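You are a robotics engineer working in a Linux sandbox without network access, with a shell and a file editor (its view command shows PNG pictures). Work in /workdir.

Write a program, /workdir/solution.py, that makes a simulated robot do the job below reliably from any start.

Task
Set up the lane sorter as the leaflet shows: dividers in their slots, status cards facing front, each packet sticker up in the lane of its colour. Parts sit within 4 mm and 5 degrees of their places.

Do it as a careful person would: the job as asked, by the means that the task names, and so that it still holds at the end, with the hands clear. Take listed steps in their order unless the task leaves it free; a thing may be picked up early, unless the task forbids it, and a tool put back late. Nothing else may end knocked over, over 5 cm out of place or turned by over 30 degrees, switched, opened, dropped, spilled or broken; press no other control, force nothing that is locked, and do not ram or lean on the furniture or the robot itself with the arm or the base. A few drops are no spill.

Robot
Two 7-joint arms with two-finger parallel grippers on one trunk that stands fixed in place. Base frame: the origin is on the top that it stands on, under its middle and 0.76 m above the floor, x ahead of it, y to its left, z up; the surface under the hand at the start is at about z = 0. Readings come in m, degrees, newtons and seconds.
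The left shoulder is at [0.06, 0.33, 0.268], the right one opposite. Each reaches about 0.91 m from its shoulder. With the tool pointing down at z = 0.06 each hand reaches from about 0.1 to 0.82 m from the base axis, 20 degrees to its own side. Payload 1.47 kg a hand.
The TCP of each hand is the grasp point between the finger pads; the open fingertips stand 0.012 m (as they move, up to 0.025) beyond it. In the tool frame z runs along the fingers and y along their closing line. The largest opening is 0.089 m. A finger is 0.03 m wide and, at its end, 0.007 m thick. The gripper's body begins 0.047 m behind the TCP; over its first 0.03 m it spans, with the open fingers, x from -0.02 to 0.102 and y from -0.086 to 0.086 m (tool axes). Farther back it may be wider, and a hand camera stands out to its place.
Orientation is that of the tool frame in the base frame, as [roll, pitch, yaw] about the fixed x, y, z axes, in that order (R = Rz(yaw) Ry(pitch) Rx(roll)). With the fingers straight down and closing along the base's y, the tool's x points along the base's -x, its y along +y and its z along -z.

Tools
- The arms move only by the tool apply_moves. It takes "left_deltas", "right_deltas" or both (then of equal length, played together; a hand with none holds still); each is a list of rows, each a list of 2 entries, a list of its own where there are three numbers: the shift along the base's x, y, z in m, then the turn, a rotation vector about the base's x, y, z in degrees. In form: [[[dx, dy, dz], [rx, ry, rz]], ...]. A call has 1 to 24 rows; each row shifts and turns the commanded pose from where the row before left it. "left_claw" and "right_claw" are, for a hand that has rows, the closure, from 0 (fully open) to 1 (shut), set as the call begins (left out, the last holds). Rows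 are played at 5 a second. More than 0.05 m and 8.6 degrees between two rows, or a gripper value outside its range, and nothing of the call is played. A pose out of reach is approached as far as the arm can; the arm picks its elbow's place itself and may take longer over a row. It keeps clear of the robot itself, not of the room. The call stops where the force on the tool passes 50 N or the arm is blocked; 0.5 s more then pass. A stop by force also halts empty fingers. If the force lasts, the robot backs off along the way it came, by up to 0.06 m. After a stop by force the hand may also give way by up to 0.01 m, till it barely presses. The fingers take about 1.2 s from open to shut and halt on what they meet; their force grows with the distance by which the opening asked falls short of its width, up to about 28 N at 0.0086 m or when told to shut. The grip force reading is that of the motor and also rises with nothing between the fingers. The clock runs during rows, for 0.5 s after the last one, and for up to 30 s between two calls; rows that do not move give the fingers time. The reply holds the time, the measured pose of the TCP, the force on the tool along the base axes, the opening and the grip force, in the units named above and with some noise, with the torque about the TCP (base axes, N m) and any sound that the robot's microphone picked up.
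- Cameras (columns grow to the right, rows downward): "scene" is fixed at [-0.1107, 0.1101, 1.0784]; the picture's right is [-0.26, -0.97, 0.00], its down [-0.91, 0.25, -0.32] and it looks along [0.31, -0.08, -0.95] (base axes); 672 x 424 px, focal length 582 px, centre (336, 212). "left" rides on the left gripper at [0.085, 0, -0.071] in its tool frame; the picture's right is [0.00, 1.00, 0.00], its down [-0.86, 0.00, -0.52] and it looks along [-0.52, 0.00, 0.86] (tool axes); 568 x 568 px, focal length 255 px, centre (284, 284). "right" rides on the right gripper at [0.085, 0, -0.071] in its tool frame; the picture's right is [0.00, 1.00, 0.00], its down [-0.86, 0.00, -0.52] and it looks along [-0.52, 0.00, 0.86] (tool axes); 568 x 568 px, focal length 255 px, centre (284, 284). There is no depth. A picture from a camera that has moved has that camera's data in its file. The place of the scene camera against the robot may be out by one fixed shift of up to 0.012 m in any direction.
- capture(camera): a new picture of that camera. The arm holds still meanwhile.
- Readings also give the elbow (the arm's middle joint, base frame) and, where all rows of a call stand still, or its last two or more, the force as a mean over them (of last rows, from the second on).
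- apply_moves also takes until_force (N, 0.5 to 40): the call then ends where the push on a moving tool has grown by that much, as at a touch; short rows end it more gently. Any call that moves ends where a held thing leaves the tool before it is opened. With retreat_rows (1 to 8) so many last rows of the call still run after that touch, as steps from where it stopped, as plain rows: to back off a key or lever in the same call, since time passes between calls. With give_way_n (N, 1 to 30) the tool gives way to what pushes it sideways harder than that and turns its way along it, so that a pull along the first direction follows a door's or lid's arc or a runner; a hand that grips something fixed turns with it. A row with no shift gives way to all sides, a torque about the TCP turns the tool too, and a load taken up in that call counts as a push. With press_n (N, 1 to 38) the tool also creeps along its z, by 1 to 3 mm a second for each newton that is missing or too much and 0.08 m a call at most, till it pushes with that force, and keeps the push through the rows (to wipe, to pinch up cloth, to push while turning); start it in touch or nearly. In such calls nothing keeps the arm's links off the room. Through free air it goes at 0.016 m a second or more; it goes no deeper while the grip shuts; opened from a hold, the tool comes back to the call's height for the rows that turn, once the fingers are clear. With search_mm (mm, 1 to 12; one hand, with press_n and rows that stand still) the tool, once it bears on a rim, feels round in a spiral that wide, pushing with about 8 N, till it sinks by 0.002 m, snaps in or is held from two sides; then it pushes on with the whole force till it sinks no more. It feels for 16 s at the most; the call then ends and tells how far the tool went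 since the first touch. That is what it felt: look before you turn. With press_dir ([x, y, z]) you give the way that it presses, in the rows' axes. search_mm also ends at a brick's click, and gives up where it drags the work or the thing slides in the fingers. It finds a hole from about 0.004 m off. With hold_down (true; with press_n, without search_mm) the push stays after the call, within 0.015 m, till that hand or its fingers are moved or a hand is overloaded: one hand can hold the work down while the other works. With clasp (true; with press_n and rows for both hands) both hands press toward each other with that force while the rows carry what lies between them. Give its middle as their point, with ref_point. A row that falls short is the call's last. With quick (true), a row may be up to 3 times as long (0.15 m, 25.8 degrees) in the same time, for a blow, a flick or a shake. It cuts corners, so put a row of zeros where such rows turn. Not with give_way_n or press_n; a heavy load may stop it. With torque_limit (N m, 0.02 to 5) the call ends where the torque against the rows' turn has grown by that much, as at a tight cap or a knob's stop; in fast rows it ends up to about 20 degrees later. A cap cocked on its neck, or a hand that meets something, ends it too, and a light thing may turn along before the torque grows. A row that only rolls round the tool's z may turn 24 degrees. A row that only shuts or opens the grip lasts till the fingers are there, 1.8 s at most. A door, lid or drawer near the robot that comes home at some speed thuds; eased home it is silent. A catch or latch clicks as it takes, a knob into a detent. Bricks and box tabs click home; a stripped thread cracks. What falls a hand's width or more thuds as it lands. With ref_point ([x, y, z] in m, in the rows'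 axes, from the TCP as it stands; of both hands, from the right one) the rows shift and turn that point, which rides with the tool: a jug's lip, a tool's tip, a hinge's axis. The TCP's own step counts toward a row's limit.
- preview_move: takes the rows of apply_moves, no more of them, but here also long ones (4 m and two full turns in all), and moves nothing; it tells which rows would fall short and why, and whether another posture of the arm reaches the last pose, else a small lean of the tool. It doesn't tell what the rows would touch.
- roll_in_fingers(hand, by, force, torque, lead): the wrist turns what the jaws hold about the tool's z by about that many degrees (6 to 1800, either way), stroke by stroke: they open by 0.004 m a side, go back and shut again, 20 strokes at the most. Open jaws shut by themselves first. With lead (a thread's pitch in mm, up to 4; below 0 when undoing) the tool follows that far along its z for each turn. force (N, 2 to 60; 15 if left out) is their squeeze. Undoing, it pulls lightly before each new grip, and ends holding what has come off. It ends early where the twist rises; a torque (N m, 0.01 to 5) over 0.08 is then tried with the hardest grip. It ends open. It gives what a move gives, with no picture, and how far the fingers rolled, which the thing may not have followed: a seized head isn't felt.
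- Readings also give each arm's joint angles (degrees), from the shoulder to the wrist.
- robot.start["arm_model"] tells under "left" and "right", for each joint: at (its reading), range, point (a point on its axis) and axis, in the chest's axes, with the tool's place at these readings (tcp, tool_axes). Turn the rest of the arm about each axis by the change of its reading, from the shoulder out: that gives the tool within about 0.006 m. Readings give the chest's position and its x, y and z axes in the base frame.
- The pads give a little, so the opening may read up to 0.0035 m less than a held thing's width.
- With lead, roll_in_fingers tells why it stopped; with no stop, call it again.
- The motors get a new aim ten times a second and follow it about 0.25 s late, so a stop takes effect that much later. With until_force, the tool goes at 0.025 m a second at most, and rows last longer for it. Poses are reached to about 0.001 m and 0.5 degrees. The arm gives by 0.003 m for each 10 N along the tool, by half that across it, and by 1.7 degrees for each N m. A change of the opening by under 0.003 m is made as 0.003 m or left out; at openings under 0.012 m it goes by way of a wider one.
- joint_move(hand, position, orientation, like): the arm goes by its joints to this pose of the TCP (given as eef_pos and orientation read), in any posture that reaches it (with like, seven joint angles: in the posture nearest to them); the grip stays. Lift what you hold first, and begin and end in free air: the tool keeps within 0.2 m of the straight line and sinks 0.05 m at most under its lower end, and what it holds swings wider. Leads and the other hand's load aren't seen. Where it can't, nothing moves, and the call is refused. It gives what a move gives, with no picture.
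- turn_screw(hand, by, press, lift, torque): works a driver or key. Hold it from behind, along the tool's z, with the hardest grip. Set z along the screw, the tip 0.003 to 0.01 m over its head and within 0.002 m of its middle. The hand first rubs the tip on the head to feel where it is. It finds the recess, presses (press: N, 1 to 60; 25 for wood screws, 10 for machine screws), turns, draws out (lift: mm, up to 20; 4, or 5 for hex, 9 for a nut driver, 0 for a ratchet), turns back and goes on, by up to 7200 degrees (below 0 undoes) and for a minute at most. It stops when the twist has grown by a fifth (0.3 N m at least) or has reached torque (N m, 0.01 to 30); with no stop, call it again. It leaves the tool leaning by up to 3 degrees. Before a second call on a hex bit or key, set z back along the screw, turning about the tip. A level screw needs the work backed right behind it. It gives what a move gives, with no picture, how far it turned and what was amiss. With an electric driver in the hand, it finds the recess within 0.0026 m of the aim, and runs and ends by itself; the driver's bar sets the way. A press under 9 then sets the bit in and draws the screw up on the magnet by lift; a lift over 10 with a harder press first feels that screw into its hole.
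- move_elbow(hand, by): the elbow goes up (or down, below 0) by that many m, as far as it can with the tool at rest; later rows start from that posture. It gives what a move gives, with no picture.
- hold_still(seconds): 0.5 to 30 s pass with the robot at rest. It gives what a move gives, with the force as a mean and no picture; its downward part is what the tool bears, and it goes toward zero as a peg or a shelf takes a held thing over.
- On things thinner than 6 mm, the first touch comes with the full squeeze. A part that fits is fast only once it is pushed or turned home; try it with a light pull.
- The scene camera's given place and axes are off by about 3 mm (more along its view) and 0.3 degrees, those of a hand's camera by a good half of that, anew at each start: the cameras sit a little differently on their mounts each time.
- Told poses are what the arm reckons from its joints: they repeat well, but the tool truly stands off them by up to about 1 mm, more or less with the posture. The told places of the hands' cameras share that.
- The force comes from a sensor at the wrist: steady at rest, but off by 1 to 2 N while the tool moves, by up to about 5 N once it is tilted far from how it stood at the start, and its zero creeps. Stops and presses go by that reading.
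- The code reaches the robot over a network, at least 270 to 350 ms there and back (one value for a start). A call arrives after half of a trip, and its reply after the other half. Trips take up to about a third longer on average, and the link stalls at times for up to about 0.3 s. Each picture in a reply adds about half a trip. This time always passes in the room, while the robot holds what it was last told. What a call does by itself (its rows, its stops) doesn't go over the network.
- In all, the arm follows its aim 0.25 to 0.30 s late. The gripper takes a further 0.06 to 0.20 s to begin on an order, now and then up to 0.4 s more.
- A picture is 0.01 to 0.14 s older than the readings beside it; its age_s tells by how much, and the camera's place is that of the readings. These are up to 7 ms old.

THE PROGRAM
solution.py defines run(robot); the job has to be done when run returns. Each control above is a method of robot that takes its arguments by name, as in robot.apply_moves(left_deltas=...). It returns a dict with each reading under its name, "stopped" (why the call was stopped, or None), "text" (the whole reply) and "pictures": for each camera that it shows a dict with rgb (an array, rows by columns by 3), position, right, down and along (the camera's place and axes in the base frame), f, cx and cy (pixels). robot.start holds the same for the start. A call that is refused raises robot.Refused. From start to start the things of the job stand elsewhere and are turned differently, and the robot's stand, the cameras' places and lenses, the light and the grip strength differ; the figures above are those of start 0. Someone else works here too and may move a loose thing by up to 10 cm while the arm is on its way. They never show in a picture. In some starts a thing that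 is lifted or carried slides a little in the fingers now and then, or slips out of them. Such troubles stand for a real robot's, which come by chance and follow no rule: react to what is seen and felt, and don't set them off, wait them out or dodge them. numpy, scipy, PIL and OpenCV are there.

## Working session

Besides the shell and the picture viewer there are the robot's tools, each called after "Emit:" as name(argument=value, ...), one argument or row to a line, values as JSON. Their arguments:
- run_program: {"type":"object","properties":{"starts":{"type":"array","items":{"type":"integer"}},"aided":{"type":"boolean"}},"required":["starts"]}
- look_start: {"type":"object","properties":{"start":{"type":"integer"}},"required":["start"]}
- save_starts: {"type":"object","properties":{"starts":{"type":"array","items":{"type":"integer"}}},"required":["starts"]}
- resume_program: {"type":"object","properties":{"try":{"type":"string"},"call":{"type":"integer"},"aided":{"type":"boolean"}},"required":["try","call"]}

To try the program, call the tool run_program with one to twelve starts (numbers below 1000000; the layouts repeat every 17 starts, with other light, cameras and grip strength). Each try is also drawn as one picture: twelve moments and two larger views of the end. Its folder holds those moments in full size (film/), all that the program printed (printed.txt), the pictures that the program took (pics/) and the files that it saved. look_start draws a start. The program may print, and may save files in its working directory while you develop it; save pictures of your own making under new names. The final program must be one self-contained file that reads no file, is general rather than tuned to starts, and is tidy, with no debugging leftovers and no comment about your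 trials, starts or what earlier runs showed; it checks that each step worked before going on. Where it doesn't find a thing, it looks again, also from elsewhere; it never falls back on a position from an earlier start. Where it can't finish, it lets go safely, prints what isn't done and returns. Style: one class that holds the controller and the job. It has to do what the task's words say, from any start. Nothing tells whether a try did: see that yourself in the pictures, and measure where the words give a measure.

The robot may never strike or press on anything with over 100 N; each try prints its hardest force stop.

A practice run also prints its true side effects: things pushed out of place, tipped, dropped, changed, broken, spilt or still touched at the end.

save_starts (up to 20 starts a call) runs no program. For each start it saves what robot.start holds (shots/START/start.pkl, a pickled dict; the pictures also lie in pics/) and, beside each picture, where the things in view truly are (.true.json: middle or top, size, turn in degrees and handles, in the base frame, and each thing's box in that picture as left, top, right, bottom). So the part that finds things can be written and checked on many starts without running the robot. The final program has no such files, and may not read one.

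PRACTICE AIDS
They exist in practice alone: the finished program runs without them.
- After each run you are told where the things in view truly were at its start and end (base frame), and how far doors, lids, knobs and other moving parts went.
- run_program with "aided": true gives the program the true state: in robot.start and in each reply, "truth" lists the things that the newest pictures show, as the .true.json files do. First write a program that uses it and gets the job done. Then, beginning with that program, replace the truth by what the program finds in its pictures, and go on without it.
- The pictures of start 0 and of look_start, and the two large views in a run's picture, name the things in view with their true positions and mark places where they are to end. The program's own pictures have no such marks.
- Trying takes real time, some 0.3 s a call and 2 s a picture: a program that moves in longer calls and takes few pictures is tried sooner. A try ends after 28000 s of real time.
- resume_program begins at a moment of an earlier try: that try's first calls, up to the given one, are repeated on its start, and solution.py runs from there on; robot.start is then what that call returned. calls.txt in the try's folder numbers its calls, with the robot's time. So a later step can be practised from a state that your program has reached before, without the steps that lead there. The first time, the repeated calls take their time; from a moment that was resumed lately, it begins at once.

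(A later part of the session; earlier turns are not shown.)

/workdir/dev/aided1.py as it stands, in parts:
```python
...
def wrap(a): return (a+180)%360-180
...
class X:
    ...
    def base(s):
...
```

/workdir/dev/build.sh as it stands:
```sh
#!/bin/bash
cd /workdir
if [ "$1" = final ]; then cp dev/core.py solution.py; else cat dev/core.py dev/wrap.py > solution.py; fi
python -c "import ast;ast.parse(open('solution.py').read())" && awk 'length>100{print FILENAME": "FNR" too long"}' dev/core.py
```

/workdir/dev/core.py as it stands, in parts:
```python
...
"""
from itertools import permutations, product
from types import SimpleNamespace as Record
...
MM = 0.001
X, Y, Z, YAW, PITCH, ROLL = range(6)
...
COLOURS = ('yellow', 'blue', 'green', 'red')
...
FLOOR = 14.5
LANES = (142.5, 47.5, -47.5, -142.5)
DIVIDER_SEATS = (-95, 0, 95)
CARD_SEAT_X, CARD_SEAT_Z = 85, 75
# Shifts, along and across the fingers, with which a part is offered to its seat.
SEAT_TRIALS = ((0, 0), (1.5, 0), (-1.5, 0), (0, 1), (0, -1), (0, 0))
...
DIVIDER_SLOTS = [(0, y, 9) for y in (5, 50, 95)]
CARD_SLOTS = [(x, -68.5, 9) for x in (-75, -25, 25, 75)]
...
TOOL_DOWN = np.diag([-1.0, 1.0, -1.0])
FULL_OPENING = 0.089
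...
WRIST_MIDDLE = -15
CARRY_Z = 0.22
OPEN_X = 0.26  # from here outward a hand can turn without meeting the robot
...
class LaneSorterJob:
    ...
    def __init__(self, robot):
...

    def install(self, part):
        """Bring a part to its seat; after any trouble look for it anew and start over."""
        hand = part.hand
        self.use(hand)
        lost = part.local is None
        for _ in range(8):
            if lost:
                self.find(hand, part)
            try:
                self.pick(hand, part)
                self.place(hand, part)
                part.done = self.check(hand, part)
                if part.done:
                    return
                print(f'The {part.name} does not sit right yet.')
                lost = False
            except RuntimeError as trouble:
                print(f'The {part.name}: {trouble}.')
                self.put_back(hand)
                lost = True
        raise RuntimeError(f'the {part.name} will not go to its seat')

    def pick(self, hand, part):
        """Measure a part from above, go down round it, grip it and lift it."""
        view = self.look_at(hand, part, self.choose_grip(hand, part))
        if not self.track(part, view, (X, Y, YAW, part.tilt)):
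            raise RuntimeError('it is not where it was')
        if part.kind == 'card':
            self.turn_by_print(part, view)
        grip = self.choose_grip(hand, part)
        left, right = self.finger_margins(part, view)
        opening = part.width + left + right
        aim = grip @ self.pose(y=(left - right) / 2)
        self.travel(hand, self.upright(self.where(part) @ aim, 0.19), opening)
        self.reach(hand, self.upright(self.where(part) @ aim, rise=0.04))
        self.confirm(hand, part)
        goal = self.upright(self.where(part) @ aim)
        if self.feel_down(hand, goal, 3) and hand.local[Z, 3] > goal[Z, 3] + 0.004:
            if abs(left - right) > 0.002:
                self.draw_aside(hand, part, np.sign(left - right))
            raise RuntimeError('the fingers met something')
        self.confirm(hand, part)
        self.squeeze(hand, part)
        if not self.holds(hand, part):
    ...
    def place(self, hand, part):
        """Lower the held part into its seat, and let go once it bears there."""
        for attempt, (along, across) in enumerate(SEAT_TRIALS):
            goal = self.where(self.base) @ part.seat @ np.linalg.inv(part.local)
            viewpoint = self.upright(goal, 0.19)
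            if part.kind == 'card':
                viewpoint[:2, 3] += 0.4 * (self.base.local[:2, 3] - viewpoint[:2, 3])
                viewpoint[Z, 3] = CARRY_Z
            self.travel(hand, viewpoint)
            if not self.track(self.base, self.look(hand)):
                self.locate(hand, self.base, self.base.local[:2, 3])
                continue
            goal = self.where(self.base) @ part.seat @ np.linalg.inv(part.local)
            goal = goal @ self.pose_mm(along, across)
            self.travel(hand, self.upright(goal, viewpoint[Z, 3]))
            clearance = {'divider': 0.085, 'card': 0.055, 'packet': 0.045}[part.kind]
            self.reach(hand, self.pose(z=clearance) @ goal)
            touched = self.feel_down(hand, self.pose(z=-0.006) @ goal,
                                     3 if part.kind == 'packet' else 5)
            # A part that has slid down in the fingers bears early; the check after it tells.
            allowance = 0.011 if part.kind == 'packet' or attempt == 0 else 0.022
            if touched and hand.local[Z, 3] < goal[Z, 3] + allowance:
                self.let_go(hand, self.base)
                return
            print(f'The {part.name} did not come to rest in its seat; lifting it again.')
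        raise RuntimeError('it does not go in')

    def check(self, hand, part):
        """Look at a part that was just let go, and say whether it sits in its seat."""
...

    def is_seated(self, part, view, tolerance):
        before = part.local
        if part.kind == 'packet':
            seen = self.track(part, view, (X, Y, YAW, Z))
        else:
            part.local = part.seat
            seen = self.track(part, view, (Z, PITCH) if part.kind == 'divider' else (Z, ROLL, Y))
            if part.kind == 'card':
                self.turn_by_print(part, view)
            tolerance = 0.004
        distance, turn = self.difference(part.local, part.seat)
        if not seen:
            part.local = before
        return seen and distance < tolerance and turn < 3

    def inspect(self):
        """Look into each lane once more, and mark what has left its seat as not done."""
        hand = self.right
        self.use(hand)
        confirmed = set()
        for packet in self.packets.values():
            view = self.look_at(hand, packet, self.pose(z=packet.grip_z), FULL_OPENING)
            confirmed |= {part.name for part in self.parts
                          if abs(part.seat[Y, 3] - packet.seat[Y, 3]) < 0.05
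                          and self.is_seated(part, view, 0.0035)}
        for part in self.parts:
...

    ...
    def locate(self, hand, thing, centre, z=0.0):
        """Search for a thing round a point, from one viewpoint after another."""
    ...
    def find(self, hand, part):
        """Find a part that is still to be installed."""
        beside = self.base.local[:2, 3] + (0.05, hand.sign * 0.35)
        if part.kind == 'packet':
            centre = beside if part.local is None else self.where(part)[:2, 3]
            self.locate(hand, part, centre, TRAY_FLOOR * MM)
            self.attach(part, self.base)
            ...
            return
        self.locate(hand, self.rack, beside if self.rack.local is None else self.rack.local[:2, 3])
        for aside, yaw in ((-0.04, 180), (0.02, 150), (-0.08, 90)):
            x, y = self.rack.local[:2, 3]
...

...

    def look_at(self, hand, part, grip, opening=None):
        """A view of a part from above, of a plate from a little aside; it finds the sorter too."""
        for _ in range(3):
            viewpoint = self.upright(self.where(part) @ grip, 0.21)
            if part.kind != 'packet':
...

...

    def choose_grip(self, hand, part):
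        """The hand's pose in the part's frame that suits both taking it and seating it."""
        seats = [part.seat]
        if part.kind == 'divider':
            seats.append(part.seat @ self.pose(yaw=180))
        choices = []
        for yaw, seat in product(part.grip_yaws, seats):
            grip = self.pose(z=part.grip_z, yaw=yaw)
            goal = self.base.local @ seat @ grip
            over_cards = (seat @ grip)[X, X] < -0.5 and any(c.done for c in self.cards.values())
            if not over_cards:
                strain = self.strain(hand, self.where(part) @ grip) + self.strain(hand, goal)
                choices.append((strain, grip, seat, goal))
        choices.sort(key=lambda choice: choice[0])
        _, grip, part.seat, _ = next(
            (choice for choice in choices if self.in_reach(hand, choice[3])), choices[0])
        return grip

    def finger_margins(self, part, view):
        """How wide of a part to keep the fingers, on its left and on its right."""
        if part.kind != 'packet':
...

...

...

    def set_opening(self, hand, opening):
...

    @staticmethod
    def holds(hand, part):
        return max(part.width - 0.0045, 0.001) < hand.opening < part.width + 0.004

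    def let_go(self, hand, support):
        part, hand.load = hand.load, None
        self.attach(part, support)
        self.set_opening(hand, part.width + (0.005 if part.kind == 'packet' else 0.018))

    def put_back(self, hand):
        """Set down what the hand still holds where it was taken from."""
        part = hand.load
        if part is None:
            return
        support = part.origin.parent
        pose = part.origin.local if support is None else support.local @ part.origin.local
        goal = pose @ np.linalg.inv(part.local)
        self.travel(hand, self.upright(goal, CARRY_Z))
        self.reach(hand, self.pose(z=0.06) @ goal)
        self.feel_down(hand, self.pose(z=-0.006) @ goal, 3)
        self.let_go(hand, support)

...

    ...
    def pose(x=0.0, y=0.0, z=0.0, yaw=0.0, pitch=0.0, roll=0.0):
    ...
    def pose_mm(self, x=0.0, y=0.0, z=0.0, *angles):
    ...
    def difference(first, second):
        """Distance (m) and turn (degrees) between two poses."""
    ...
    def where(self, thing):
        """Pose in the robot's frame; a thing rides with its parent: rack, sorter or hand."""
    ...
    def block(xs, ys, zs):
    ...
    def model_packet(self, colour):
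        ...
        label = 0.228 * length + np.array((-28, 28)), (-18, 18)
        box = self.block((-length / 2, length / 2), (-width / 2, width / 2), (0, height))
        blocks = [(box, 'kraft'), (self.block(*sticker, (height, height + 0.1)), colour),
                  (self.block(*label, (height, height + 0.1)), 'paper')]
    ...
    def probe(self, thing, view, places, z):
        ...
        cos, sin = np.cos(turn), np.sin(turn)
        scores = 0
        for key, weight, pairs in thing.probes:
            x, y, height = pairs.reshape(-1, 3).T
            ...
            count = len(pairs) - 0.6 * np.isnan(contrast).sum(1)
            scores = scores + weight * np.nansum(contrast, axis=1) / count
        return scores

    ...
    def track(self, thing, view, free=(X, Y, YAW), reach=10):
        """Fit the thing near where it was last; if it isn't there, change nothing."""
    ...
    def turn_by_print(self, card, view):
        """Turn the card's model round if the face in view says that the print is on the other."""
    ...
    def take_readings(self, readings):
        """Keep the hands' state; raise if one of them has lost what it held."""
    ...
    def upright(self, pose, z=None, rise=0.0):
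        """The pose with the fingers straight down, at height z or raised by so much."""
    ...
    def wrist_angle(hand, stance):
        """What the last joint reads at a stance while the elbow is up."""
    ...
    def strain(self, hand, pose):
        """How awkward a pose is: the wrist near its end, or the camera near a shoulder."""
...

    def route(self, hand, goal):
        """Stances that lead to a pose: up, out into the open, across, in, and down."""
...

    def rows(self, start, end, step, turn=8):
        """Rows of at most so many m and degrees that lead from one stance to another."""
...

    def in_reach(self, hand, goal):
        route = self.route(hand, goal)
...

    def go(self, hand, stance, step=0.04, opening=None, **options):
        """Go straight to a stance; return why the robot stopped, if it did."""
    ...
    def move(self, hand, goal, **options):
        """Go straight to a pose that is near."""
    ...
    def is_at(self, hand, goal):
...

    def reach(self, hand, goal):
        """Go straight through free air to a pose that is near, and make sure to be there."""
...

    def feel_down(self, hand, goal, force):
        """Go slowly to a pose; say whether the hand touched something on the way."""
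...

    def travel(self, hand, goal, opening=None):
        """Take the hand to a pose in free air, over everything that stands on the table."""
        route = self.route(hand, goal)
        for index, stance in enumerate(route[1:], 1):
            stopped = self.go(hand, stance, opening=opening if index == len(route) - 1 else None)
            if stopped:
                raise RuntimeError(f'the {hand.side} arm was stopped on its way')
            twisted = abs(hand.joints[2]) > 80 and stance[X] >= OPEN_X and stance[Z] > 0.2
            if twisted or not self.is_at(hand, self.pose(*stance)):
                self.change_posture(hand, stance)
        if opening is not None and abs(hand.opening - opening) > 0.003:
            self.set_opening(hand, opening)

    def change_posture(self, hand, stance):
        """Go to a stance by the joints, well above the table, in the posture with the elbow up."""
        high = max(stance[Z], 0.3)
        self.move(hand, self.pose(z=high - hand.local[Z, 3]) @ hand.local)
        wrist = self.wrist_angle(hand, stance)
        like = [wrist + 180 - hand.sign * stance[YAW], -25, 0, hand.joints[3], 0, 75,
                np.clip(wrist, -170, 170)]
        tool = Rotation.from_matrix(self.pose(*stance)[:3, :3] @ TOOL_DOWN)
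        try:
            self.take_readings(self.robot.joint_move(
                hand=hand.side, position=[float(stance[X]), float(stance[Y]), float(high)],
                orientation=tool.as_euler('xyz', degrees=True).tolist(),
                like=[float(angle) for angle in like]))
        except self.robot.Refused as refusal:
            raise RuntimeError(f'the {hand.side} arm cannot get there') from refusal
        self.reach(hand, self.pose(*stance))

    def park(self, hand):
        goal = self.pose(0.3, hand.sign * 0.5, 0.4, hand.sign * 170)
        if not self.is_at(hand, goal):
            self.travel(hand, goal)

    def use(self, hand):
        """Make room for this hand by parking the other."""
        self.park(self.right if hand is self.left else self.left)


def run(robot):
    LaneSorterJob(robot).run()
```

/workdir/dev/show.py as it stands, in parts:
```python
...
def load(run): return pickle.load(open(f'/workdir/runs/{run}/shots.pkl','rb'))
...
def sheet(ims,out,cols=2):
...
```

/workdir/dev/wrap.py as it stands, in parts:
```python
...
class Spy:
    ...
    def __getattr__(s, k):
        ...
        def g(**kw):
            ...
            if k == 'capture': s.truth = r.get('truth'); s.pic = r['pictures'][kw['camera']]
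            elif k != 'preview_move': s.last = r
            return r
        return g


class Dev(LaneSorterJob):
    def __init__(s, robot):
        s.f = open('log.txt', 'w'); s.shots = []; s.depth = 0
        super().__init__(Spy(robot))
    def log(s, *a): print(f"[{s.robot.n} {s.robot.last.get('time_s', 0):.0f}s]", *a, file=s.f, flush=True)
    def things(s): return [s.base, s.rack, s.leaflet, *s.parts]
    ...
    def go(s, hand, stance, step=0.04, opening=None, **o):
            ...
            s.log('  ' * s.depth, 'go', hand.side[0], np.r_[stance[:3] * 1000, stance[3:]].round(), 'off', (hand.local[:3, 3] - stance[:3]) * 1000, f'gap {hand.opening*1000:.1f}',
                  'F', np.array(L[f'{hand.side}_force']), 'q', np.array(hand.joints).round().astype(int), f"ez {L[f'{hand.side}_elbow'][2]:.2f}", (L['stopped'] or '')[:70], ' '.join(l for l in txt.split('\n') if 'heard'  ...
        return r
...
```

```bash
cd /workdir && cat > dev/ed.py <<'E'
P='/workdir/dev/core.py'
s=open(P).read()
def rep(a,b,n=1):
    global s
    assert s.count(a)==n,(a,s.count(a)); s=s.replace(a,b)
def between(a,b,new):
    global s
    i=s.index(a); k=s.index(b,i+1); s=s[:i]+new+s[k:]
def save(): open(P,'w').write(s)
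E
python - <<'E'
import sys; sys.path.insert(0,'dev')
from ed import *
rep("""        box = self.block((-length / 2, length / 2), (-width / 2, width / 2), (0, height))
""","""        # The card is rounded and dented, so its outline lies a little inside the full size.
        x, y = length / 2 - 0.8, width / 2 - 0.8
        box = self.block((-x, x), (-y, y), (0, height))
""")
rep("        scores = 0\n","        scores = 1\n")
rep("            scores = scores + weight * np.nansum(contrast, axis=1) / count\n",
    "            scores = scores * np.maximum(np.nansum(contrast, axis=1) / count, 0.05) ** weight\n")
between("    def install(self, part):","    def pick(self, hand, part):",'''    def install(self, part):
        """Bring a part to its seat; after any trouble look for it anew and start over."""
        lost = part.local is None
        for _ in range(8):
            hand = part.hand
            self.use(hand)
            if lost:
                self.find(hand, part)
            try:
                self.pick(hand, part)
                self.place(hand, part)
                part.done = self.check(hand, part)
                if part.done:
                    return
                print(f'The {part.name} does not sit right yet.')
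                lost = False
            except RuntimeError as trouble:
                print(f'The {part.name}: {trouble}.')
                self.put_back(hand)
                lost = part.hand is hand
        raise RuntimeError(f'the {part.name} will not go to its seat')

''')
rep("""        self.travel(hand, self.upright(self.where(part) @ aim, 0.19), opening)
        self.reach(hand, self.upright(self.where(part) @ aim, rise=0.04))
""","""        self.come_over(hand, self.upright(self.where(part) @ aim), 0.04, opening)
""")
rep("""            viewpoint = self.upright(goal, 0.19)
            if part.kind == 'card':
                viewpoint[:2, 3] += 0.4 * (self.base.local[:2, 3] - viewpoint[:2, 3])
                viewpoint[Z, 3] = CARRY_Z
""","""            viewpoint = self.upright(goal, CARRY_Z)
            if part.kind == 'card':
                viewpoint[:2, 3] += 0.4 * (self.base.local[:2, 3] - viewpoint[:2, 3])
""")
rep("""            self.travel(hand, self.upright(goal, viewpoint[Z, 3]))
            clearance = {'divider': 0.085, 'card': 0.055, 'packet': 0.045}[part.kind]
            self.reach(hand, self.pose(z=clearance) @ goal)
""","""            self.come_over(hand, goal, {'divider': 0.085, 'card': 0.055, 'packet': 0.045}[part.kind])
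""")
between("    def is_seated(self, part, view, tolerance):","    def inspect(self):",'''    def is_seated(self, part, view, tolerance):
        before = part.local
        if part.kind == 'packet':
            seen = self.track(part, view, (X, Y, YAW, Z))
        else:
            part.local = part.seat
            seen = self.track(part, view, (Z, PITCH) if part.kind == 'divider' else (Z, ROLL))
            if part.kind == 'card':
                self.turn_by_print(part, view)
        if not seen:
            part.local = before
        *aside, up = part.local[:3, 3] - part.seat[:3, 3]
        turn = self.difference(part.local, part.seat)[1]
        return seen and np.hypot(*aside) < tolerance and abs(up) < 0.006 and turn < 3.5

''')
rep("""        beside = self.base.local[:2, 3] + (0.05, hand.sign * 0.35)
        if part.kind == 'packet':
            centre = beside if part.local is None else self.where(part)[:2, 3]
""","""        middle = self.base.local[:2, 3]
        if part.kind == 'packet':
            centre = middle + (0.08, -0.33) if part.local is None else self.where(part)[:2, 3]
""")
rep("""        self.locate(hand, self.rack, beside if self.rack.local is None else self.rack.local[:2, 3])
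""","""        centre = middle + (0.06, 0.35) if self.rack.local is None else self.rack.local[:2, 3]
        self.locate(hand, self.rack, centre)
""")
rep("viewpoint = self.upright(self.where(part) @ grip, 0.21)","viewpoint = self.upright(self.where(part) @ grip, CARRY_Z)")
rep("    def look_at(self, hand, part, grip, opening=None):","    def look_at(self, hand, part, grip, opening=FULL_OPENING):")
rep("view = self.look_at(hand, packet, self.pose(z=packet.grip_z), FULL_OPENING)","view = self.look_at(hand, packet, self.pose(z=packet.grip_z))")
between("    def choose_grip(self, hand, part):","    def finger_margins(",'''    def choose_grip(self, hand, part):
        """The hand's pose in the part's frame that suits both taking it and seating it."""
        seats = [part.seat]
        if part.kind == 'divider':
            seats.append(part.seat @ self.pose(yaw=180))
        choices = []
        for yaw, seat in product(part.grip_yaws, seats):
            grip = self.pose(z=part.grip_z, yaw=yaw)
            ends = self.upright(self.where(part) @ grip), self.base.local @ seat @ grip
            over_cards = (seat @ grip)[X, X] < -0.5 and any(c.done for c in self.cards.values())
            if not over_cards:
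                choices.append((sum(self.strain(hand, end) for end in ends), grip, seat, ends))
        for _, grip, seat, ends in sorted(choices, key=lambda choice: choice[0]):
            if all(self.plan(hand, end)[1] for end in ends):
                part.seat = seat
                return grip
        part.hand = self.other(hand)
        raise RuntimeError(f'it is out of the reach of the {hand.side} hand')

''')
rep("""        self.travel(hand, self.upright(goal, CARRY_Z))
        self.reach(hand, self.pose(z=0.06) @ goal)
""","""        self.come_over(hand, goal, 0.06)
""")
rep("""                view = self.look_at(hand, part, self.choose_grip(hand, part))
                part.done = self.is_seated(part, view, 0.0035)
""","""                self.use(part.hand)
                view = self.look_at(part.hand, part, self.choose_grip(part.hand, part))
                part.done = self.is_seated(part, view, 0.0035)
""")
between("    def route(self, hand, goal):","    def rows(self",'''    @staticmethod
    def route(start, end):
        """Stances that lead from one to another: up, out into the open, across, in, and down."""
        across = np.linalg.norm(end[:2] - start[:2])
        turn = abs(end[YAW] - start[YAW])
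        if across < 0.004 and turn < 2:
            return [start, end]
        above = [np.r_[each[:2], max(each[Z], CARRY_Z), each[3:]] for each in (start, end)]
        stances = [*above, end]
        if across > 0.12 or turn > 30:
            stances[1:1] = [np.r_[max(each[X], OPEN_X), each[1:]] for each in above]
        route = [start]
        for stance in stances:
            if np.abs((stance - route[-1]) / (MM, MM, MM, 0.5, 0.5, 0.5)).max() < 4:
                route[max(len(route) - 1, 1):] = [stance] if len(route) > 1 else []
            else:
                route.append(stance)
        return route

''')
between("    def in_reach(self, hand, goal):","    def go(self",'''    def plan(self, hand, goal):
        """The route to a pose, winding the wrist the better way, and whether the arm can do it."""
        start = self.stance(hand, hand.local, hand.joints[6])
        ends = [self.stance(hand, goal, wrist) for wrist in (-100, 100)]
        wrists = {round(self.wrist_angle(hand, end)): end for end in ends}
        usable = [wrist for wrist in wrists if abs(wrist - WRIST_MIDDLE) < 205]
        usable.sort(key=lambda wrist: abs(wrist - WRIST_MIDDLE) + abs(wrist - hand.joints[6]) / 15)
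        routes = [self.route(start, wrists[wrist]) for wrist in usable]
        for route in routes:
            rows = [row for leg in zip(route, route[1:]) for row in self.rows(*leg, 1, 90)]
            if 'fall short' not in self.robot.preview_move(**{f'{hand.side}_deltas': rows})['text']:
                return route, True
        return routes[0], False

''')
between("    def reach(self, hand, goal):","    def feel_down(",'''    def come_over(self, hand, goal, clearance, opening=None):
        """Come straight down through free air to stand so high over a pose."""
        above, near = self.upright(goal, CARRY_Z), self.upright(goal, rise=clearance)
        self.travel(hand, above, opening)
        if self.is_at(hand, above):
            self.move(hand, near, step=0.025)
        if not self.is_at(hand, near):
            raise RuntimeError('the hand did not get where it should')

''')
between("    def travel(self, hand, goal, opening=None):","def run(robot):",'''    def travel(self, hand, goal, opening=None):
        """Take the hand as near as it gets to a pose, over everything that stands on the table."""
        route, _ = self.plan(hand, goal)
        for stance in route[1:]:
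            stopped = self.go(hand, stance, opening=opening if stance is route[-1] else None)
            if stopped and 'force' in stopped:
                raise RuntimeError(f'the {hand.side} arm met something on its way')
            twisted = abs(hand.joints[2]) > 70 and abs(self.wrist_angle(hand, stance)) < 130
            if (twisted and stance[X] >= OPEN_X) or not self.is_at(hand, self.pose(*stance)):
                self.change_posture(hand, stance)
        if opening is not None and abs(hand.opening - opening) > 0.003:
            self.set_opening(hand, opening)

    def change_posture(self, hand, stance):
        """Try to get to a stance by the joints, well above the table, with the elbow up."""
        high = max(stance[Z], 0.3)
        self.move(hand, self.pose(z=high - hand.local[Z, 3]) @ hand.local)
        wrist = self.wrist_angle(hand, stance)
        like = [wrist + 180 - hand.sign * stance[YAW], -25, 0, hand.joints[3], 0, 75,
                np.clip(wrist, -170, 170)]
        tool = Rotation.from_matrix(self.pose(*stance)[:3, :3] @ TOOL_DOWN)
        with suppress(self.robot.Refused):
            self.take_readings(self.robot.joint_move(
                hand=hand.side, position=[float(stance[X]), float(stance[Y]), float(high)],
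                orientation=tool.as_euler('xyz', degrees=True).tolist(),
                like=[float(angle) for angle in like]))
        self.move(hand, self.pose(*stance))

    def park(self, hand):
        goal = self.pose(0.3, hand.sign * 0.5, 0.4, hand.sign * 170)
        if not self.is_at(hand, goal):
            self.travel(hand, goal)

    def other(self, hand):
        return self.right if hand is self.left else self.left

    def use(self, hand):
        """Make room for this hand by parking the other."""
        self.park(self.other(hand))


''')
rep("from itertools import","from contextlib import suppress\nfrom itertools import")
save()
E
python - <<'E'
s=open('/workdir/dev/wrap.py').read()
s=s.replace("            elif k != 'preview_move': s.last = r\n","            elif k != 'preview_move': s.last = r\n            elif 'fall short' in r['text']: s.log('PREVIEW', r['text'][:330].replace('\\n', ' '))\n")
s=s.replace("        super().__init__(Spy(robot))\n","        super().__init__(Spy(robot)); s.robot.log = s.log\n")
s=s.replace("""f"ez {L[f'{hand.side}_elbow'][2]:.2f}",""","""f"ez {L[f'{hand.side}_elbow'][2]:.2f}", (np.array(L[f'{hand.side}_elbow'][:2])*100).astype(int),""")
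open('/workdir/dev/wrap.py','w').write(s)
E
cat > dev/virt.py <<'E'


def run(robot):
    j = Dev(robot)
    cases = CASES
    for (x, y, psi, rx) in cases:
        j.base.local = j.pose(x, y, 0, psi); j.rack.local = j.pose(rx, y + 0.35, 0, 0)
        out = []
        for c in COLOURS: j.cards[c].done = False
        parts = []
        for d, sy, sl in zip(j.dividers, DIVIDER_SEATS, DIVIDER_SLOTS):
            d.seat = j.pose_mm(0, sy, FLOOR); d.parent = j.rack; d.local = j.pose_mm(*sl); d.hand = j.left
        for c, sy, k, t in zip(COLOURS, LANES, (1, 3, 0, 2), ((0.08, -0.04), (-0.08, 0.04), (-0.08, -0.04), (0.08, 0.04))):
            cd = j.cards[c]; cd.seat = j.pose_mm(85, sy, 75); cd.parent = j.rack; cd.local = j.pose_mm(*CARD_SLOTS[k]); cd.hand = j.left
            p = j.packets[c]; p.seat = j.pose_mm(0, sy, FLOOR); p.parent = None; p.local = j.pose(0.35 + t[0], y - 0.345 + t[1], 0.004, 5); p.hand = j.right
        for p in (j.dividers[0], j.dividers[2], j.cards['yellow'], j.cards['blue'], j.cards['red'], j.packets['red'], j.packets['yellow'], j.packets['green']):
            j.log('CASE', x, y, psi, p.name); res = 'X'
            for _ in range(2):
                hand = p.hand; j.use(hand)
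                try:
                    grip = j.choose_grip(hand, p); res = hand.side[0]
                    for goal in (j.where(p) @ grip, j.base.local @ p.seat @ grip):
                        vp = j.upright(goal, CARRY_Z)
                        if p.kind == 'card' and goal[2, 3] > 0.1:
                            vp[:2, 3] += 0.4 * (j.base.local[:2, 3] - vp[:2, 3]); j.travel(hand, vp)
                        j.travel(hand, j.upright(goal, CARRY_Z))
                        if not j.is_at(hand, j.upright(goal, CARRY_Z)): res += 'H'
                        elif not j.plan(hand, goal)[1]: res += 'D'
                    break
                except RuntimeError as e:
                    j.log('ERR', e)
            out.append(res)
        print((x, y, psi), *out, flush=True)
E
dev/build.sh; (echo; echo "CASES=[(0.199,0.01,189,0.34),(0.365,-0.15,0,0.38),(0.26,-0.1,185,0.3),(0.28,-0.05,90,0.34),(0.28,0.0,-90,0.34),(0.25,-0.12,25,0.3)]"; cat dev/virt.py) >> solution.py
```

```text
dev/core.py: 218 too long
```

Emit:
run_program(
  starts=[5],
  aided=true,
)

```text
start 5: the program ran to its end; ended at 746 s after 524 calls; force stops 0; side effects: none; picture: runs/011_start5/film.png
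truly, at the start (base frame, m): lane sorter base middle [0.359, 0.014, 0.053], turned -98.0 degrees; short lane divider middle [0.34, 0.455, 0.042], turned -90.0 degrees; short lane divider middle [0.34, 0.41, 0.042], turned -90.0 degrees; short lane divider middle [0.34, 0.365, 0.042], turned -90.0 degrees; yellow status card middle [0.315, 0.292, 0.039], turned -90.0 degrees; blue status card middle [0.415, 0.292, 0.039], turned -90.0 degrees; green status card middle [0.265, 0.292, 0.039], turned -90.0 degrees; red status card middle [0.365, 0.292, 0.039], turned -90.0 degrees; yellow-stickered packet middle [0.465, -0.353, 0.024], turned -90.0 degrees; blue-stickered packet middle [0.309, -0.268, 0.02], turned -90.0 degrees; green-stickered packet middle [0.309, -0.354, 0.022], turned -90.0 degrees; red-stickered packet middle [0.465, -0.267, 0.027], turned -90.0 degrees; divider rack middle [0.34, 0.36, 0.014], turned -90.0 degrees; lane sorter leaflet middle [0.598, 0.031, 0.133], turned -90.0 degrees; status card middle [0.652, 0.428, 0.033], turned -91.0 degrees; left end divider middle [0.495, 0.544, 0.045], turned -91.0 degrees
truly, at the end (base frame, m): lane sorter base middle [0.359, 0.014, 0.053], turned -98.0 degrees; short lane divider middle [0.34, 0.455, 0.042], turned -90.0 degrees; short lane divider middle [0.34, 0.41, 0.042], turned -90.0 degrees; short lane divider middle [0.34, 0.365, 0.042], turned -90.0 degrees; yellow status card middle [0.315, 0.292, 0.039], turned -90.0 degrees; blue status card middle [0.415, 0.292, 0.039], turned -90.0 degrees; green status card middle [0.265, 0.292, 0.039], turned -90.0 degrees; red status card middle [0.365, 0.292, 0.039], turned -90.0 degrees; yellow-stickered packet middle [0.465, -0.353, 0.024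], turned -90.0 degrees; blue-stickered packet middle [0.309, -0.268, 0.02], turned -90.0 degrees; green-stickered packet middle [0.309, -0.354, 0.022], turned -90.0 degrees; red-stickered packet middle [0.465, -0.267, 0.027], turned -90.0 degrees; packet tray middle [0.387, -0.311, 0.007], turned -90.0 degrees; tall carton middle [0.367, 0.795, 0.143], turned -97.0 degrees; lane sorter leaflet middle [0.598, 0.031, 0.133], turned -90.0 degrees; status card middle [0.238, -0.535, 0.033], turned -90.0 degrees
(0.199, 0.01, 189) l l l l l r r r
(0.365, -0.15, 0) l l l l r r r r
(0.26, -0.1, 185) l l r l l r r r
(0.28, -0.05, 90) l l l l l r r r
(0.28, 0.0, -90) l l l l l r r r
(0.25, -0.12, 25) l l l l l r r r
```

```bash
cd /workdir && grep -E 'PREVIEW|ERR|change_posture' runs/011_start5/log.txt | cut -c1-330 | head -14; grep -E 'ez 0\.(2|3[0-7])' runs/011_start5/log.txt | sed 's/  */ /g; s/off.*q /q /' | head -20; grep -A14 'CASE 0.199 0.01 189 yellow card' runs/011_start5/log.txt | grep ' go '| sed 's/  */ /g; s/gap.*q /q /'
```

```text
[130 176s] PREVIEW left hand would fall short: row 1, 2 (row 1: the arm is stretched; short by 0.048 m and 0.0 degrees; no clear posture reaches the last pose from here; it does with the tool turned by [-21.0, -21.0, 0.0] degrees about the base axes)
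[132 176s] PREVIEW left hand would fall short: row 2, 3 (row 2: the arm is stretched; short by 0.047 m and 44.0 degrees; no clear posture reaches the last pose from here; it does with the tool turned by [-21.0, -21.0, 0.0] degrees about the base axes)
[133 176s] PREVIEW left hand would fall short: row 3, 4 (row 3: the arm is stretched; short by 0.049 m and 46.0 degrees; no clear posture reaches the last pose from here; it does with the tool turned by [-21.0, -21.0, 0.0] degrees about the base axes)
[133 176s] ERR it is out of the reach of the left hand
[197 290s] PREVIEW left hand would fall short: row 3 (row 3: the arm would meet the other arm; short by 0.082 m and 0.0 degrees; another posture of the arm reaches the last pose)
[199 290s] PREVIEW left hand would fall short: row 5 (row 5: the arm would meet the other arm; short by 0.079 m and 0.0 degrees; another posture of the arm reaches the last pose)
[200 290s] PREVIEW left hand would fall short: row 4 (row 4: the arm would meet the other arm; short by 0.08 m and 0.0 degrees; another posture of the arm reaches the last pose)
[200 290s] ERR it is out of the reach of the left hand
[334 481s] > change_posture right
[427 602s] > change_posture right
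[330 470s] go r [ 430. -355. 220. 5. 0. 0.] q [ 100 -91 -57 129 -68 117 -131] ez 0.29 [ 15 -61] 
[414 586s] go r [ 430. -305. 220. 5. 0. 0.] q [ 98 -77 -61 131 -61 102 -130] ez 0.36 [ 14 -59] 
[424 598s] go r [ 430. -385. 220. 5. 0. 0.] q [ 91 -84 -59 130 -65 109 -138] ez 0.32 [ 10 -61] 
[25 33s] go l [260. -85. 220. 189. -0. 0.] off [-0.3 -0.5 0.3] q [ 33 -1 31 120 1 62 72] ez 0.56 [ 7 28] 
[26 36s] go l [315. 292. 220. 270. 0. 0.] off [-0.7 1.1 0.5] q [ 5 -44 3 155 2 70 96] ez 0.51 [-10 34] 
[29 42s] go l [260. -82. 220. 99. 0. 0.] off [-0.3 0.6 0.3] q [ 52 -2 12 120 1 61 -17] ez 0.56 [ 7 29] 
[30 44s] go l [162. -82. 220. 99. 0. 0.] off [-0.6 0.5 -0.7] q [ 56 -9 19 127 3 61 -8] ez 0.56 [ 4 31] 
[32 45s] go l [ 137. -144. 220. 99. 0. 0.] off [ 0.7 -1. 0.7] q [ 58 3 23 115 -2 63 1] ez 0.56 [ 7 26] 
[37 48s] go l [ 260. -145. 221. 99. -0. -0.] off [ 0.3 0.2 -0.4] q [ 51 10 17 107 -3 64 -11] ez 0.55 [11 24] 
[38 54s] go l [415. 292. 220. 270. 0. 0.] off [-0.7 -0.2 1. ] q [ 11 -22 -4 140 -2 62 98] ez 0.56 [ 0 34] 
[41 60s] go l [260. -26. 220. 99. 0. 0.] off [-0.2 -0.2 0.2] q [ 59 -11 2 130 0 61 -21] ez 0.57 [ 5 33] 
[42 61s] go l [153. -26. 220. 99. 0. 0.] off [-0.4 1.3 -0.1] q [ 64 -20 11 138 4 61 -9] ez 0.56 [ 2 37] 
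[44 62s] go l [122. -50. 220. 99. 0. 0.] off [ 0. -1.1 0.4] q [ 66 -16 14 134 4 61 -4] ez 0.56 [ 3 35] 
[49 66s] go l [260. -51. 220. 99. 0. -0.] off [ 1.4 0.7 -0.3] q [ 57 -7 5 126 1 61 -20] ez 0.56 [ 6 31] 
[50 71s] go l [365. 292. 220. 270. 0. 0.] off [-1.1 -0.1 0.2] q [ 11 -33 -4 148 -2 64 99] ez 0.54 [-5 35] 
```

```bash
cd /workdir && python - <<'E'
import pickle,glob,json,sys
sys.path.insert(0,'dev')
from show import *
seen={}
for r in glob.glob('runs/0*_start[08]/shots.pkl')+glob.glob('runs/0*_start3/shots.pkl'):
    S=pickle.load(open(r,'rb'))
    for s in S:
        for t in s[4] or []:
            if abs(t['centre'][1])>0.5 and t['foot_top_z'][1]>0.07: seen[r.split('_')[1][:6],t['name'],round(t['centre'][0],1),round(t['centre'][1],1)]=t
for k,t in seen.items(): print(k[0],t['name'],t['centre'],t['size'],t['foot_top_z'])
im=cv2.imread('runs/010_start8/film.png'); print(im.shape)
E
ls runs/010_start8/film | head -20
```

```text
00_0s.png
01_38s.png
02_62s.png
03_98s.png
04_143s.png
05_182s.png
06_255s.png
07_319s.png
08_440s.png
09_604s.png
10_673s.png
11_735s.pngTraceback (most recent call last):
  File "<stdin>", line 8, in <module>
IndexError: tuple index out of range
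```

```bash
cd /workdir && python - <<'E'
import pickle,glob,json,sys
sys.path.insert(0,'dev')
from show import *
seen={}
for r in glob.glob('runs/01*_start[08]/shots.pkl')+glob.glob('runs/007_start3/shots.pkl'):
    S=pickle.load(open(r,'rb'))
    for s in S:
        for t in s[4] or []:
            if abs(t['centre'][1])>0.5 and t['foot_top_z'][1]>0.07: seen[r.split('_')[1][:6],t['name'],round(t['centre'][0],1),round(t['centre'][1],1)]=t
for k,t in seen.items(): print(k[0],t['name'],t['centre'],t['size'],t['foot_top_z'])
ims=[cv2.imread(f'runs/010_start8/film/{n}.png')[...,::-1] for n in ('08_440s','09_604s')]; print(ims[0].shape)
sheet([cv2.resize(i,None,fx=700/i.shape[1],fy=700/i.shape[1]) for i in ims],'view/a.png')
E
```

```text
start0 tall carton [0.317, 0.745, 0.143] [0.25, 0.272, 0.285] [0.0, 0.285]
start8 tall carton [0.367, 0.795, 0.143] [0.25, 0.272, 0.285] [0.0, 0.285]
start8 left end divider [0.495, 0.544, 0.045] [0.045, 0.56, 0.09] [0.0, 0.09]
start3 short lane divider [0.34, 0.505, 0.042] [0.003, 0.158, 0.065] [0.009, 0.074]
start3 left end divider [0.495, 0.594, 0.045] [0.045, 0.56, 0.09] [0.0, 0.09]
(400, 640, 3)
```

View /workdir/view/a.png

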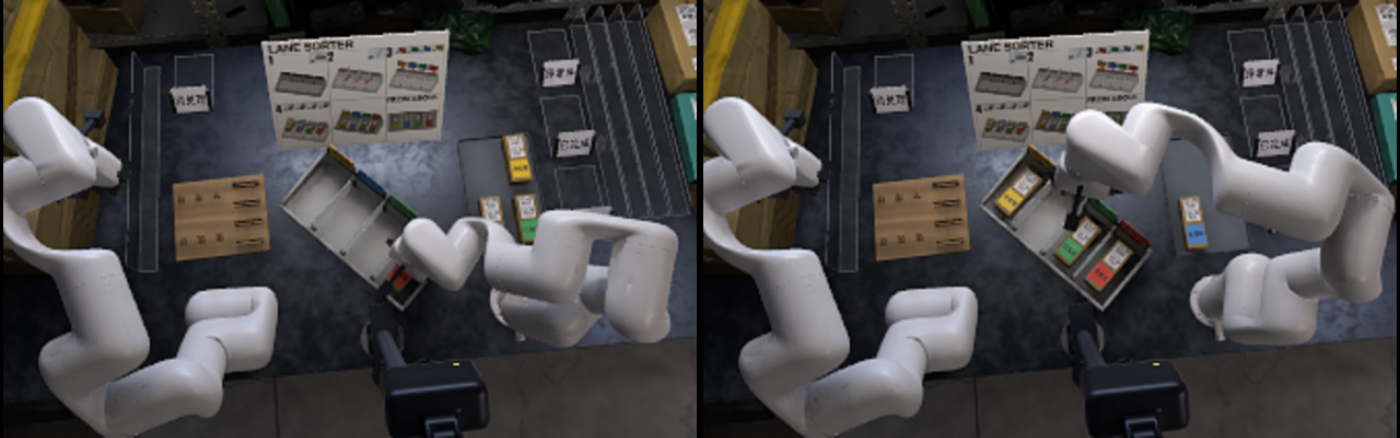

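```bash
cd /workdir && python - <<'E'
import sys; sys.path.insert(0,'dev')
from ed import *
rep("""            self.come_over(hand, goal, {'divider': 0.085, 'card': 0.055, 'packet': 0.045}[part.kind])
""","""            self.come_over(hand, goal, CLEARANCES[part.kind])
""")
rep("# Shifts, along and across","CLEARANCES = {'divider': 0.095, 'card': 0.055, 'packet': 0.045}\n# Shifts, along and across")
save()
E
dev/build.sh
```

```text
(no output)
```

Emit:
run_program(
  starts=[17,30,19,26],
  aided=true,
)

```text
start 17: the program ran to its end; ended at 694 s after 512 calls; force stops 0; side effects: none; picture: runs/012_start17/film.png
truly, at the start (base frame, m): lane sorter base middle [0.199, -0.021, 0.053], turned -92.0 degrees; short lane divider middle [0.301, 0.411, 0.042], turned -90.0 degrees; short lane divider middle [0.3, 0.366, 0.042], turned -90.0 degrees; short lane divider middle [0.3, 0.321, 0.042], turned -90.0 degrees; yellow status card middle [0.275, 0.248, 0.039], turned -90.0 degrees; blue status card middle [0.375, 0.247, 0.039], turned -90.0 degrees; green status card middle [0.225, 0.248, 0.039], turned -90.0 degrees; red status card middle [0.325, 0.247, 0.039], turned -90.0 degrees; yellow-stickered packet middle [0.404, -0.418, 0.024], turned -83.0 degrees; blue-stickered packet middle [0.238, -0.353, 0.02], turned -83.0 degrees; green-stickered packet middle [0.249, -0.438, 0.022], turned -83.0 degrees; red-stickered packet middle [0.393, -0.333, 0.027], turned -83.0 degrees; lane sorter leaflet middle [0.504, -0.038, 0.133], turned -92.0 degrees; divider rack middle [0.3, 0.316, 0.014], turned -90.0 degrees; status card middle [0.602, 0.378, 0.033], turned -91.0 degrees; left end divider middle [0.445, 0.494, 0.045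], turned -91.0 degrees
truly, at the end (base frame, m): lane sorter base middle [0.199, -0.021, 0.053], turned -92.0 degrees; short lane divider middle [0.202, 0.073, 0.047], turned -92.0 degrees; short lane divider middle [0.198, -0.022, 0.047], turned -92.0 degrees; short lane divider middle [0.195, -0.116, 0.047], turned -92.0 degrees; yellow status card middle [0.288, 0.118, 0.105], turned -92.0 degrees; blue status card middle [0.285, 0.024, 0.105], turned -92.0 degrees; green status card middle [0.281, -0.072, 0.105], turned -92.0 degrees; red status card middle [0.279, -0.166, 0.105], turned -92.0 degrees; yellow-stickered packet middle [0.203, 0.121, 0.034], turned -92.0 degrees; blue-stickered packet middle [0.238, -0.353, 0.02], turned -83.0 degrees; green-stickered packet middle [0.196, -0.069, 0.032], turned -92.0 degrees; red-stickered packet middle [0.193, -0.164, 0.037], turned -92.0 degrees; tall carton middle [0.317, 0.745, 0.143], turned -97.0 degrees; status card middle [0.388, -0.585, 0.033], turned -90.0 degrees; status card middle [0.188, -0.585, 0.033], turned -90.0 degrees; left end divider middle [0.445, 0.494, 0.045], turned -91.0 degrees
Lanes from left to right: yellow, blue, green, red
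The yellow card: it is not where it was.
The yellow card: it is not where it was.
The yellow card did not come to rest in its seat; lifting it again.
The blue card did not come to rest in its seat; lifting it again.
The red card did not come to rest in its seat; lifting it again.
The yellow packet: it is not between the fingers.
The blue packet: it is out of the reach of the right hand.
The blue packet: it is out of the reach of the left hand.
The blue packet: it is out of the reach of the right hand.
The blue packet: it is out of the reach of the left hand.
The blue packet: it is out of the reach of the right hand.
The blue packet: it is out of the reach of the left hand.
The blue packet: it is out of the reach of the right hand.
The blue packet: it is out of the reach of the left hand.
Stopped: the blue packet will not go to its seat.
Not done: blue packet

start 30: the program ran to its end; ended at 920 s after 702 calls; force stops 0; side effects: none; picture: runs/012_start30/film.png
truly, at the start (base frame, m): lane sorter base middle [0.199, 0.01, 0.053], turned 99.0 degrees; short lane divider middle [0.34, 0.455, 0.042], turned -90.0 degrees; short lane divider middle [0.34, 0.41, 0.042], turned -90.0 degrees; short lane divider middle [0.34, 0.365, 0.042], turned -90.0 degrees; yellow status card middle [0.315, 0.292, 0.039], turned -90.0 degrees; blue status card middle [0.415, 0.292, 0.039], turned -90.0 degrees; green status card middle [0.265, 0.292, 0.039], turned -90.0 degrees; red status card middle [0.365, 0.292, 0.039], turned -90.0 degrees; yellow-stickered packet middle [0.442, -0.385, 0.024], turned -91.0 degrees; blue-stickered packet middle [0.287, -0.298, 0.02], turned -91.0 degrees; green-stickered packet middle [0.286, -0.384, 0.022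], turned -91.0 degrees; red-stickered packet middle [0.443, -0.299, 0.027], turned -91.0 degrees; divider rack middle [0.34, 0.36, 0.014], turned -90.0 degrees; left end divider middle [0.495, 0.544, 0.045], turned -91.0 degrees; lane sorter leaflet middle [0.513, 0.001, 0.133], turned -101.0 degrees; status card middle [0.652, 0.428, 0.033], turned -91.0 degrees
truly, at the end (base frame, m): lane sorter base middle [0.199, 0.01, 0.053], turned 99.0 degrees; short lane divider middle [0.214, -0.083, 0.047], turned -81.0 degrees; short lane divider middle [0.2, 0.01, 0.047], turned -81.0 degrees; short lane divider middle [0.186, 0.104, 0.047], turned -81.0 degrees; yellow status card middle [0.138, -0.143, 0.105], turned 99.0 degrees; blue status card middle [0.123, -0.05, 0.105], turned 99.0 degrees; green status card middle [0.108, 0.045, 0.105], turned 99.0 degrees; red status card middle [0.093, 0.137, 0.105], turned 99.0 degrees; yellow-stickered packet middle [0.223, -0.13, 0.034], turned 99.0 degrees; blue-stickered packet middle [0.208, -0.036, 0.03], turned 99.0 degrees; green-stickered packet middle [0.193, 0.058, 0.032], turned 99.0 degrees; red-stickered packet middle [0.179, 0.152, 0.037], turned 99.0 degrees; status card middle [0.238, -0.535, 0.033], turned -90.0 degrees; in-progress sign stand middle [0.299, -0.535, 0.026], turned -90.0 degrees; status card middle [0.438, -0.535, 0.033], turned -90.0 degrees; tall carton middle [0.367, 0.795, 0.143], turned -97.0 degrees
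Lanes from left to right: yellow, blue, green, red
The yellow card: the hand did not get where it should.
The yellow card: the hand did not get where it should.
The yellow card: the hand did not get where it should.
The blue card does not sit right yet.
The red card does not sit right yet.
The red card did not come to rest in its seat; lifting it again.
The lane sorter is set up.

start 19: the program ran to its end; ended at 760 s after 547 calls; force stops 0; side effects: none; picture: runs/012_start19/film.png
truly, at the start (base frame, m): lane sorter base middle [0.278, -0.149, 0.053], turned -83.0 degrees; short lane divider middle [0.273, 0.308, 0.042], turned -91.0 degrees; short lane divider middle [0.273, 0.263, 0.042], turned -91.0 degrees; short lane divider middle [0.272, 0.218, 0.042], turned -91.0 degrees; yellow status card middle [0.246, 0.145, 0.039], turned -91.0 degrees; blue status card middle [0.346, 0.144, 0.039], turned -91.0 degrees; green status card middle [0.196, 0.146, 0.039], turned -91.0 degrees; red status card middle [0.296, 0.144, 0.039], turned -91.0 degrees; yellow-stickered packet middle [0.457, -0.522, 0.024], turned -87.0 degrees; blue-stickered packet middle [0.297, -0.444, 0.02], turned -87.0 degrees; green-stickered packet middle [0.301, -0.53, 0.022], turned -87.0 degrees; red-stickered packet middle [0.452, -0.436, 0.027], turned -87.0 degrees; lane sorter leaflet middle [0.526, -0.122, 0.133], turned -95.0 degrees; packet tray middle [0.377, -0.483, 0.007], turned -87.0 degrees; divider rack middle [0.272, 0.213, 0.014], turned -91.0 degrees; status card middle [0.602, 0.278, 0.033], turned -91.0 degrees
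truly, at the end (base frame, m): lane sorter base middle [0.278, -0.149, 0.053], turned -83.0 degrees; short lane divider middle [0.265, -0.055, 0.047], turned -83.0 degrees; short lane divider middle [0.257, -0.13, 0.046], turned -82.0 degrees; short lane divider middle [0.288, -0.243, 0.047], turned -83.0 degrees; yellow status card middle [0.344, 0.002, 0.105], turned -83.0 degrees; blue status card middle [0.355, -0.092, 0.105], turned -83.0 degrees; green status card middle [0.367, -0.186, 0.105], turned -83.0 degrees; red status card middle [0.379, -0.28, 0.105], turned -83.0 degrees; yellow-stickered packet middle [0.259, -0.008, 0.034], turned -83.0 degrees; blue-stickered packet middle [0.272, -0.101, 0.03], turned -82.0 degrees; green-stickered packet middle [0.284, -0.196, 0.032], turned -83.0 degrees; red-stickered packet middle [0.294, -0.29, 0.037], turned -83.0 degrees; big yellow-taped carton middle [0.552, 0.647, 0.387], turned -102.0 degrees; tall carton middle [0.317, 0.645, 0.143], turned -97.0 degrees; brown-taped carton middle [0.61, 0.643, 0.195], turned -93.0 degrees; packet tray middle [0.377, -0.483, 0.007], turned -87.0 degrees
Lanes from left to right: yellow, blue, green, red
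The divider 2 did not come to rest in its seat; lifting it again.
The divider 2 did not come to rest in its seat; lifting it again.
The divider 2 did not come to rest in its seat; lifting it again.
The divider 2 did not come to rest in its seat; lifting it again.
The divider 2 did not come to rest in its seat; lifting it again.
The divider 2 did not come to rest in its seat; lifting it again.
The divider 2: it does not go in.
Stopped: the divider 2 is not in the rack.
Not done: divider 2

start 26: the program ran to its end; ended at 1021 s after 767 calls; force stops 0; side effects: none; picture: runs/012_start26/film.png
truly, at the start (base frame, m): lane sorter base middle [0.271, 0.013, 0.053], turned 123.0 degrees; short lane divider middle [0.34, 0.455, 0.042], turned -90.0 degrees; short lane divider middle [0.34, 0.41, 0.042], turned -90.0 degrees; short lane divider middle [0.34, 0.365, 0.042], turned -90.0 degrees; yellow status card middle [0.315, 0.292, 0.039], turned -90.0 degrees; blue status card middle [0.415, 0.292, 0.039], turned -90.0 degrees; green status card middle [0.265, 0.292, 0.039], turned -90.0 degrees; red status card middle [0.365, 0.292, 0.039], turned -90.0 degrees; yellow-stickered packet middle [0.463, -0.357, 0.024], turned -90.0 degrees; blue-stickered packet middle [0.307, -0.271, 0.02], turned -90.0 degrees; green-stickered packet middle [0.307, -0.357, 0.022], turned -90.0 degrees; red-stickered packet middle [0.463, -0.271, 0.027], turned -90.0 degrees; lane sorter leaflet middle [0.581, 0.035, 0.133], turned -87.0 degrees; divider rack middle [0.34, 0.36, 0.014], turned -90.0 degrees; status card middle [0.652, 0.428, 0.033], turned -91.0 degrees; packet tray middle [0.385, -0.314, 0.007], turned -90.0 degrees
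truly, at the end (base frame, m): lane sorter base middle [0.271, 0.014, 0.053], turned 123.0 degrees; short lane divider middle [0.324, -0.066, 0.047], turned -57.0 degrees; short lane divider middle [0.297, 0.0, 0.03], turned -141.0 degrees; short lane divider middle [0.22, 0.094, 0.047], turned -57.0 degrees; yellow status card middle [0.279, -0.151, 0.105], turned 124.0 degrees; blue status card middle [0.228, -0.073, 0.105], turned 124.0 degrees; green status card middle [0.175, 0.006, 0.105], turned 123.0 degrees; red status card middle [0.122, 0.085, 0.105], turned 124.0 degrees; yellow-stickered packet middle [0.352, -0.104, 0.034], turned 123.0 degrees; blue-stickered packet middle [0.309, -0.272, 0.02], turned -90.0 degrees; green-stickered packet middle [0.247, 0.054, 0.032], turned 124.0 degrees; red-stickered packet middle [0.194, 0.133, 0.037], turned 123.0 degrees; status card middle [0.238, -0.535, 0.033], turned -90.0 degrees; in-progress sign stand middle [0.299, -0.535, 0.026], turned -90.0 degrees; status card middle [0.438, -0.535, 0.033], turned -90.0 degrees; tall carton middle [0.367, 0.795, 0.143], turned -97.0 degrees
Lanes from left to right: yellow, blue, green, red
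The yellow card did not come to rest in its seat; lifting it again.
The yellow card did not come to rest in its seat; lifting it again.
The yellow card did not come to rest in its seat; lifting it again.
The yellow card did not come to rest in its seat; lifting it again.
The yellow card did not come to rest in its seat; lifting it again.
The yellow card did not come to rest in its seat; lifting it again.
The yellow card: it does not go in.
The yellow card did not come to rest in its seat; lifting it again.
The yellow card does not sit right yet.
The green card did not come to rest in its seat; lifting it again.
The blue packet did not come to rest in its seat; lifting it again.
The blue packet did not come to rest in its seat; lifting it again.
The blue packet did not come to rest in its seat; lifting it again.
The blue packet did not come to rest in its seat; lifting it again.
The blue packet did not come to rest in its seat; lifting it again.
The blue packet did not come to rest in its seat; lifting it again.
The blue packet: it does not go in.
The blue packet did not come to rest in its seat; lifting it again.
The blue packet did not come to rest in its seat; lifting it again.
The blue packet did not come to rest in its seat; lifting it again.
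The blue packet did not come to rest in its seat; lifting it again.
The blue packet did not come to rest in its seat; lifting it again.
The blue packet did not come to rest in its seat; lifting it again.
The blue packet: it does not go in.
The blue packet did not come to rest in its seat; lifting it again.
The blue packet did not come to rest in its seat; lifting it again.
The blue packet did not come to rest in its seat; lifting it again.
The blue packet did not come to rest in its seat; lifting it again.
The blue packet did not come to rest in its seat; lifting it again.
The blue packet did not come to rest in its seat; lifting it again.
The blue packet: it does not go in.
Stopped: it slipped out of the fingers.
Not done: blue packet
```

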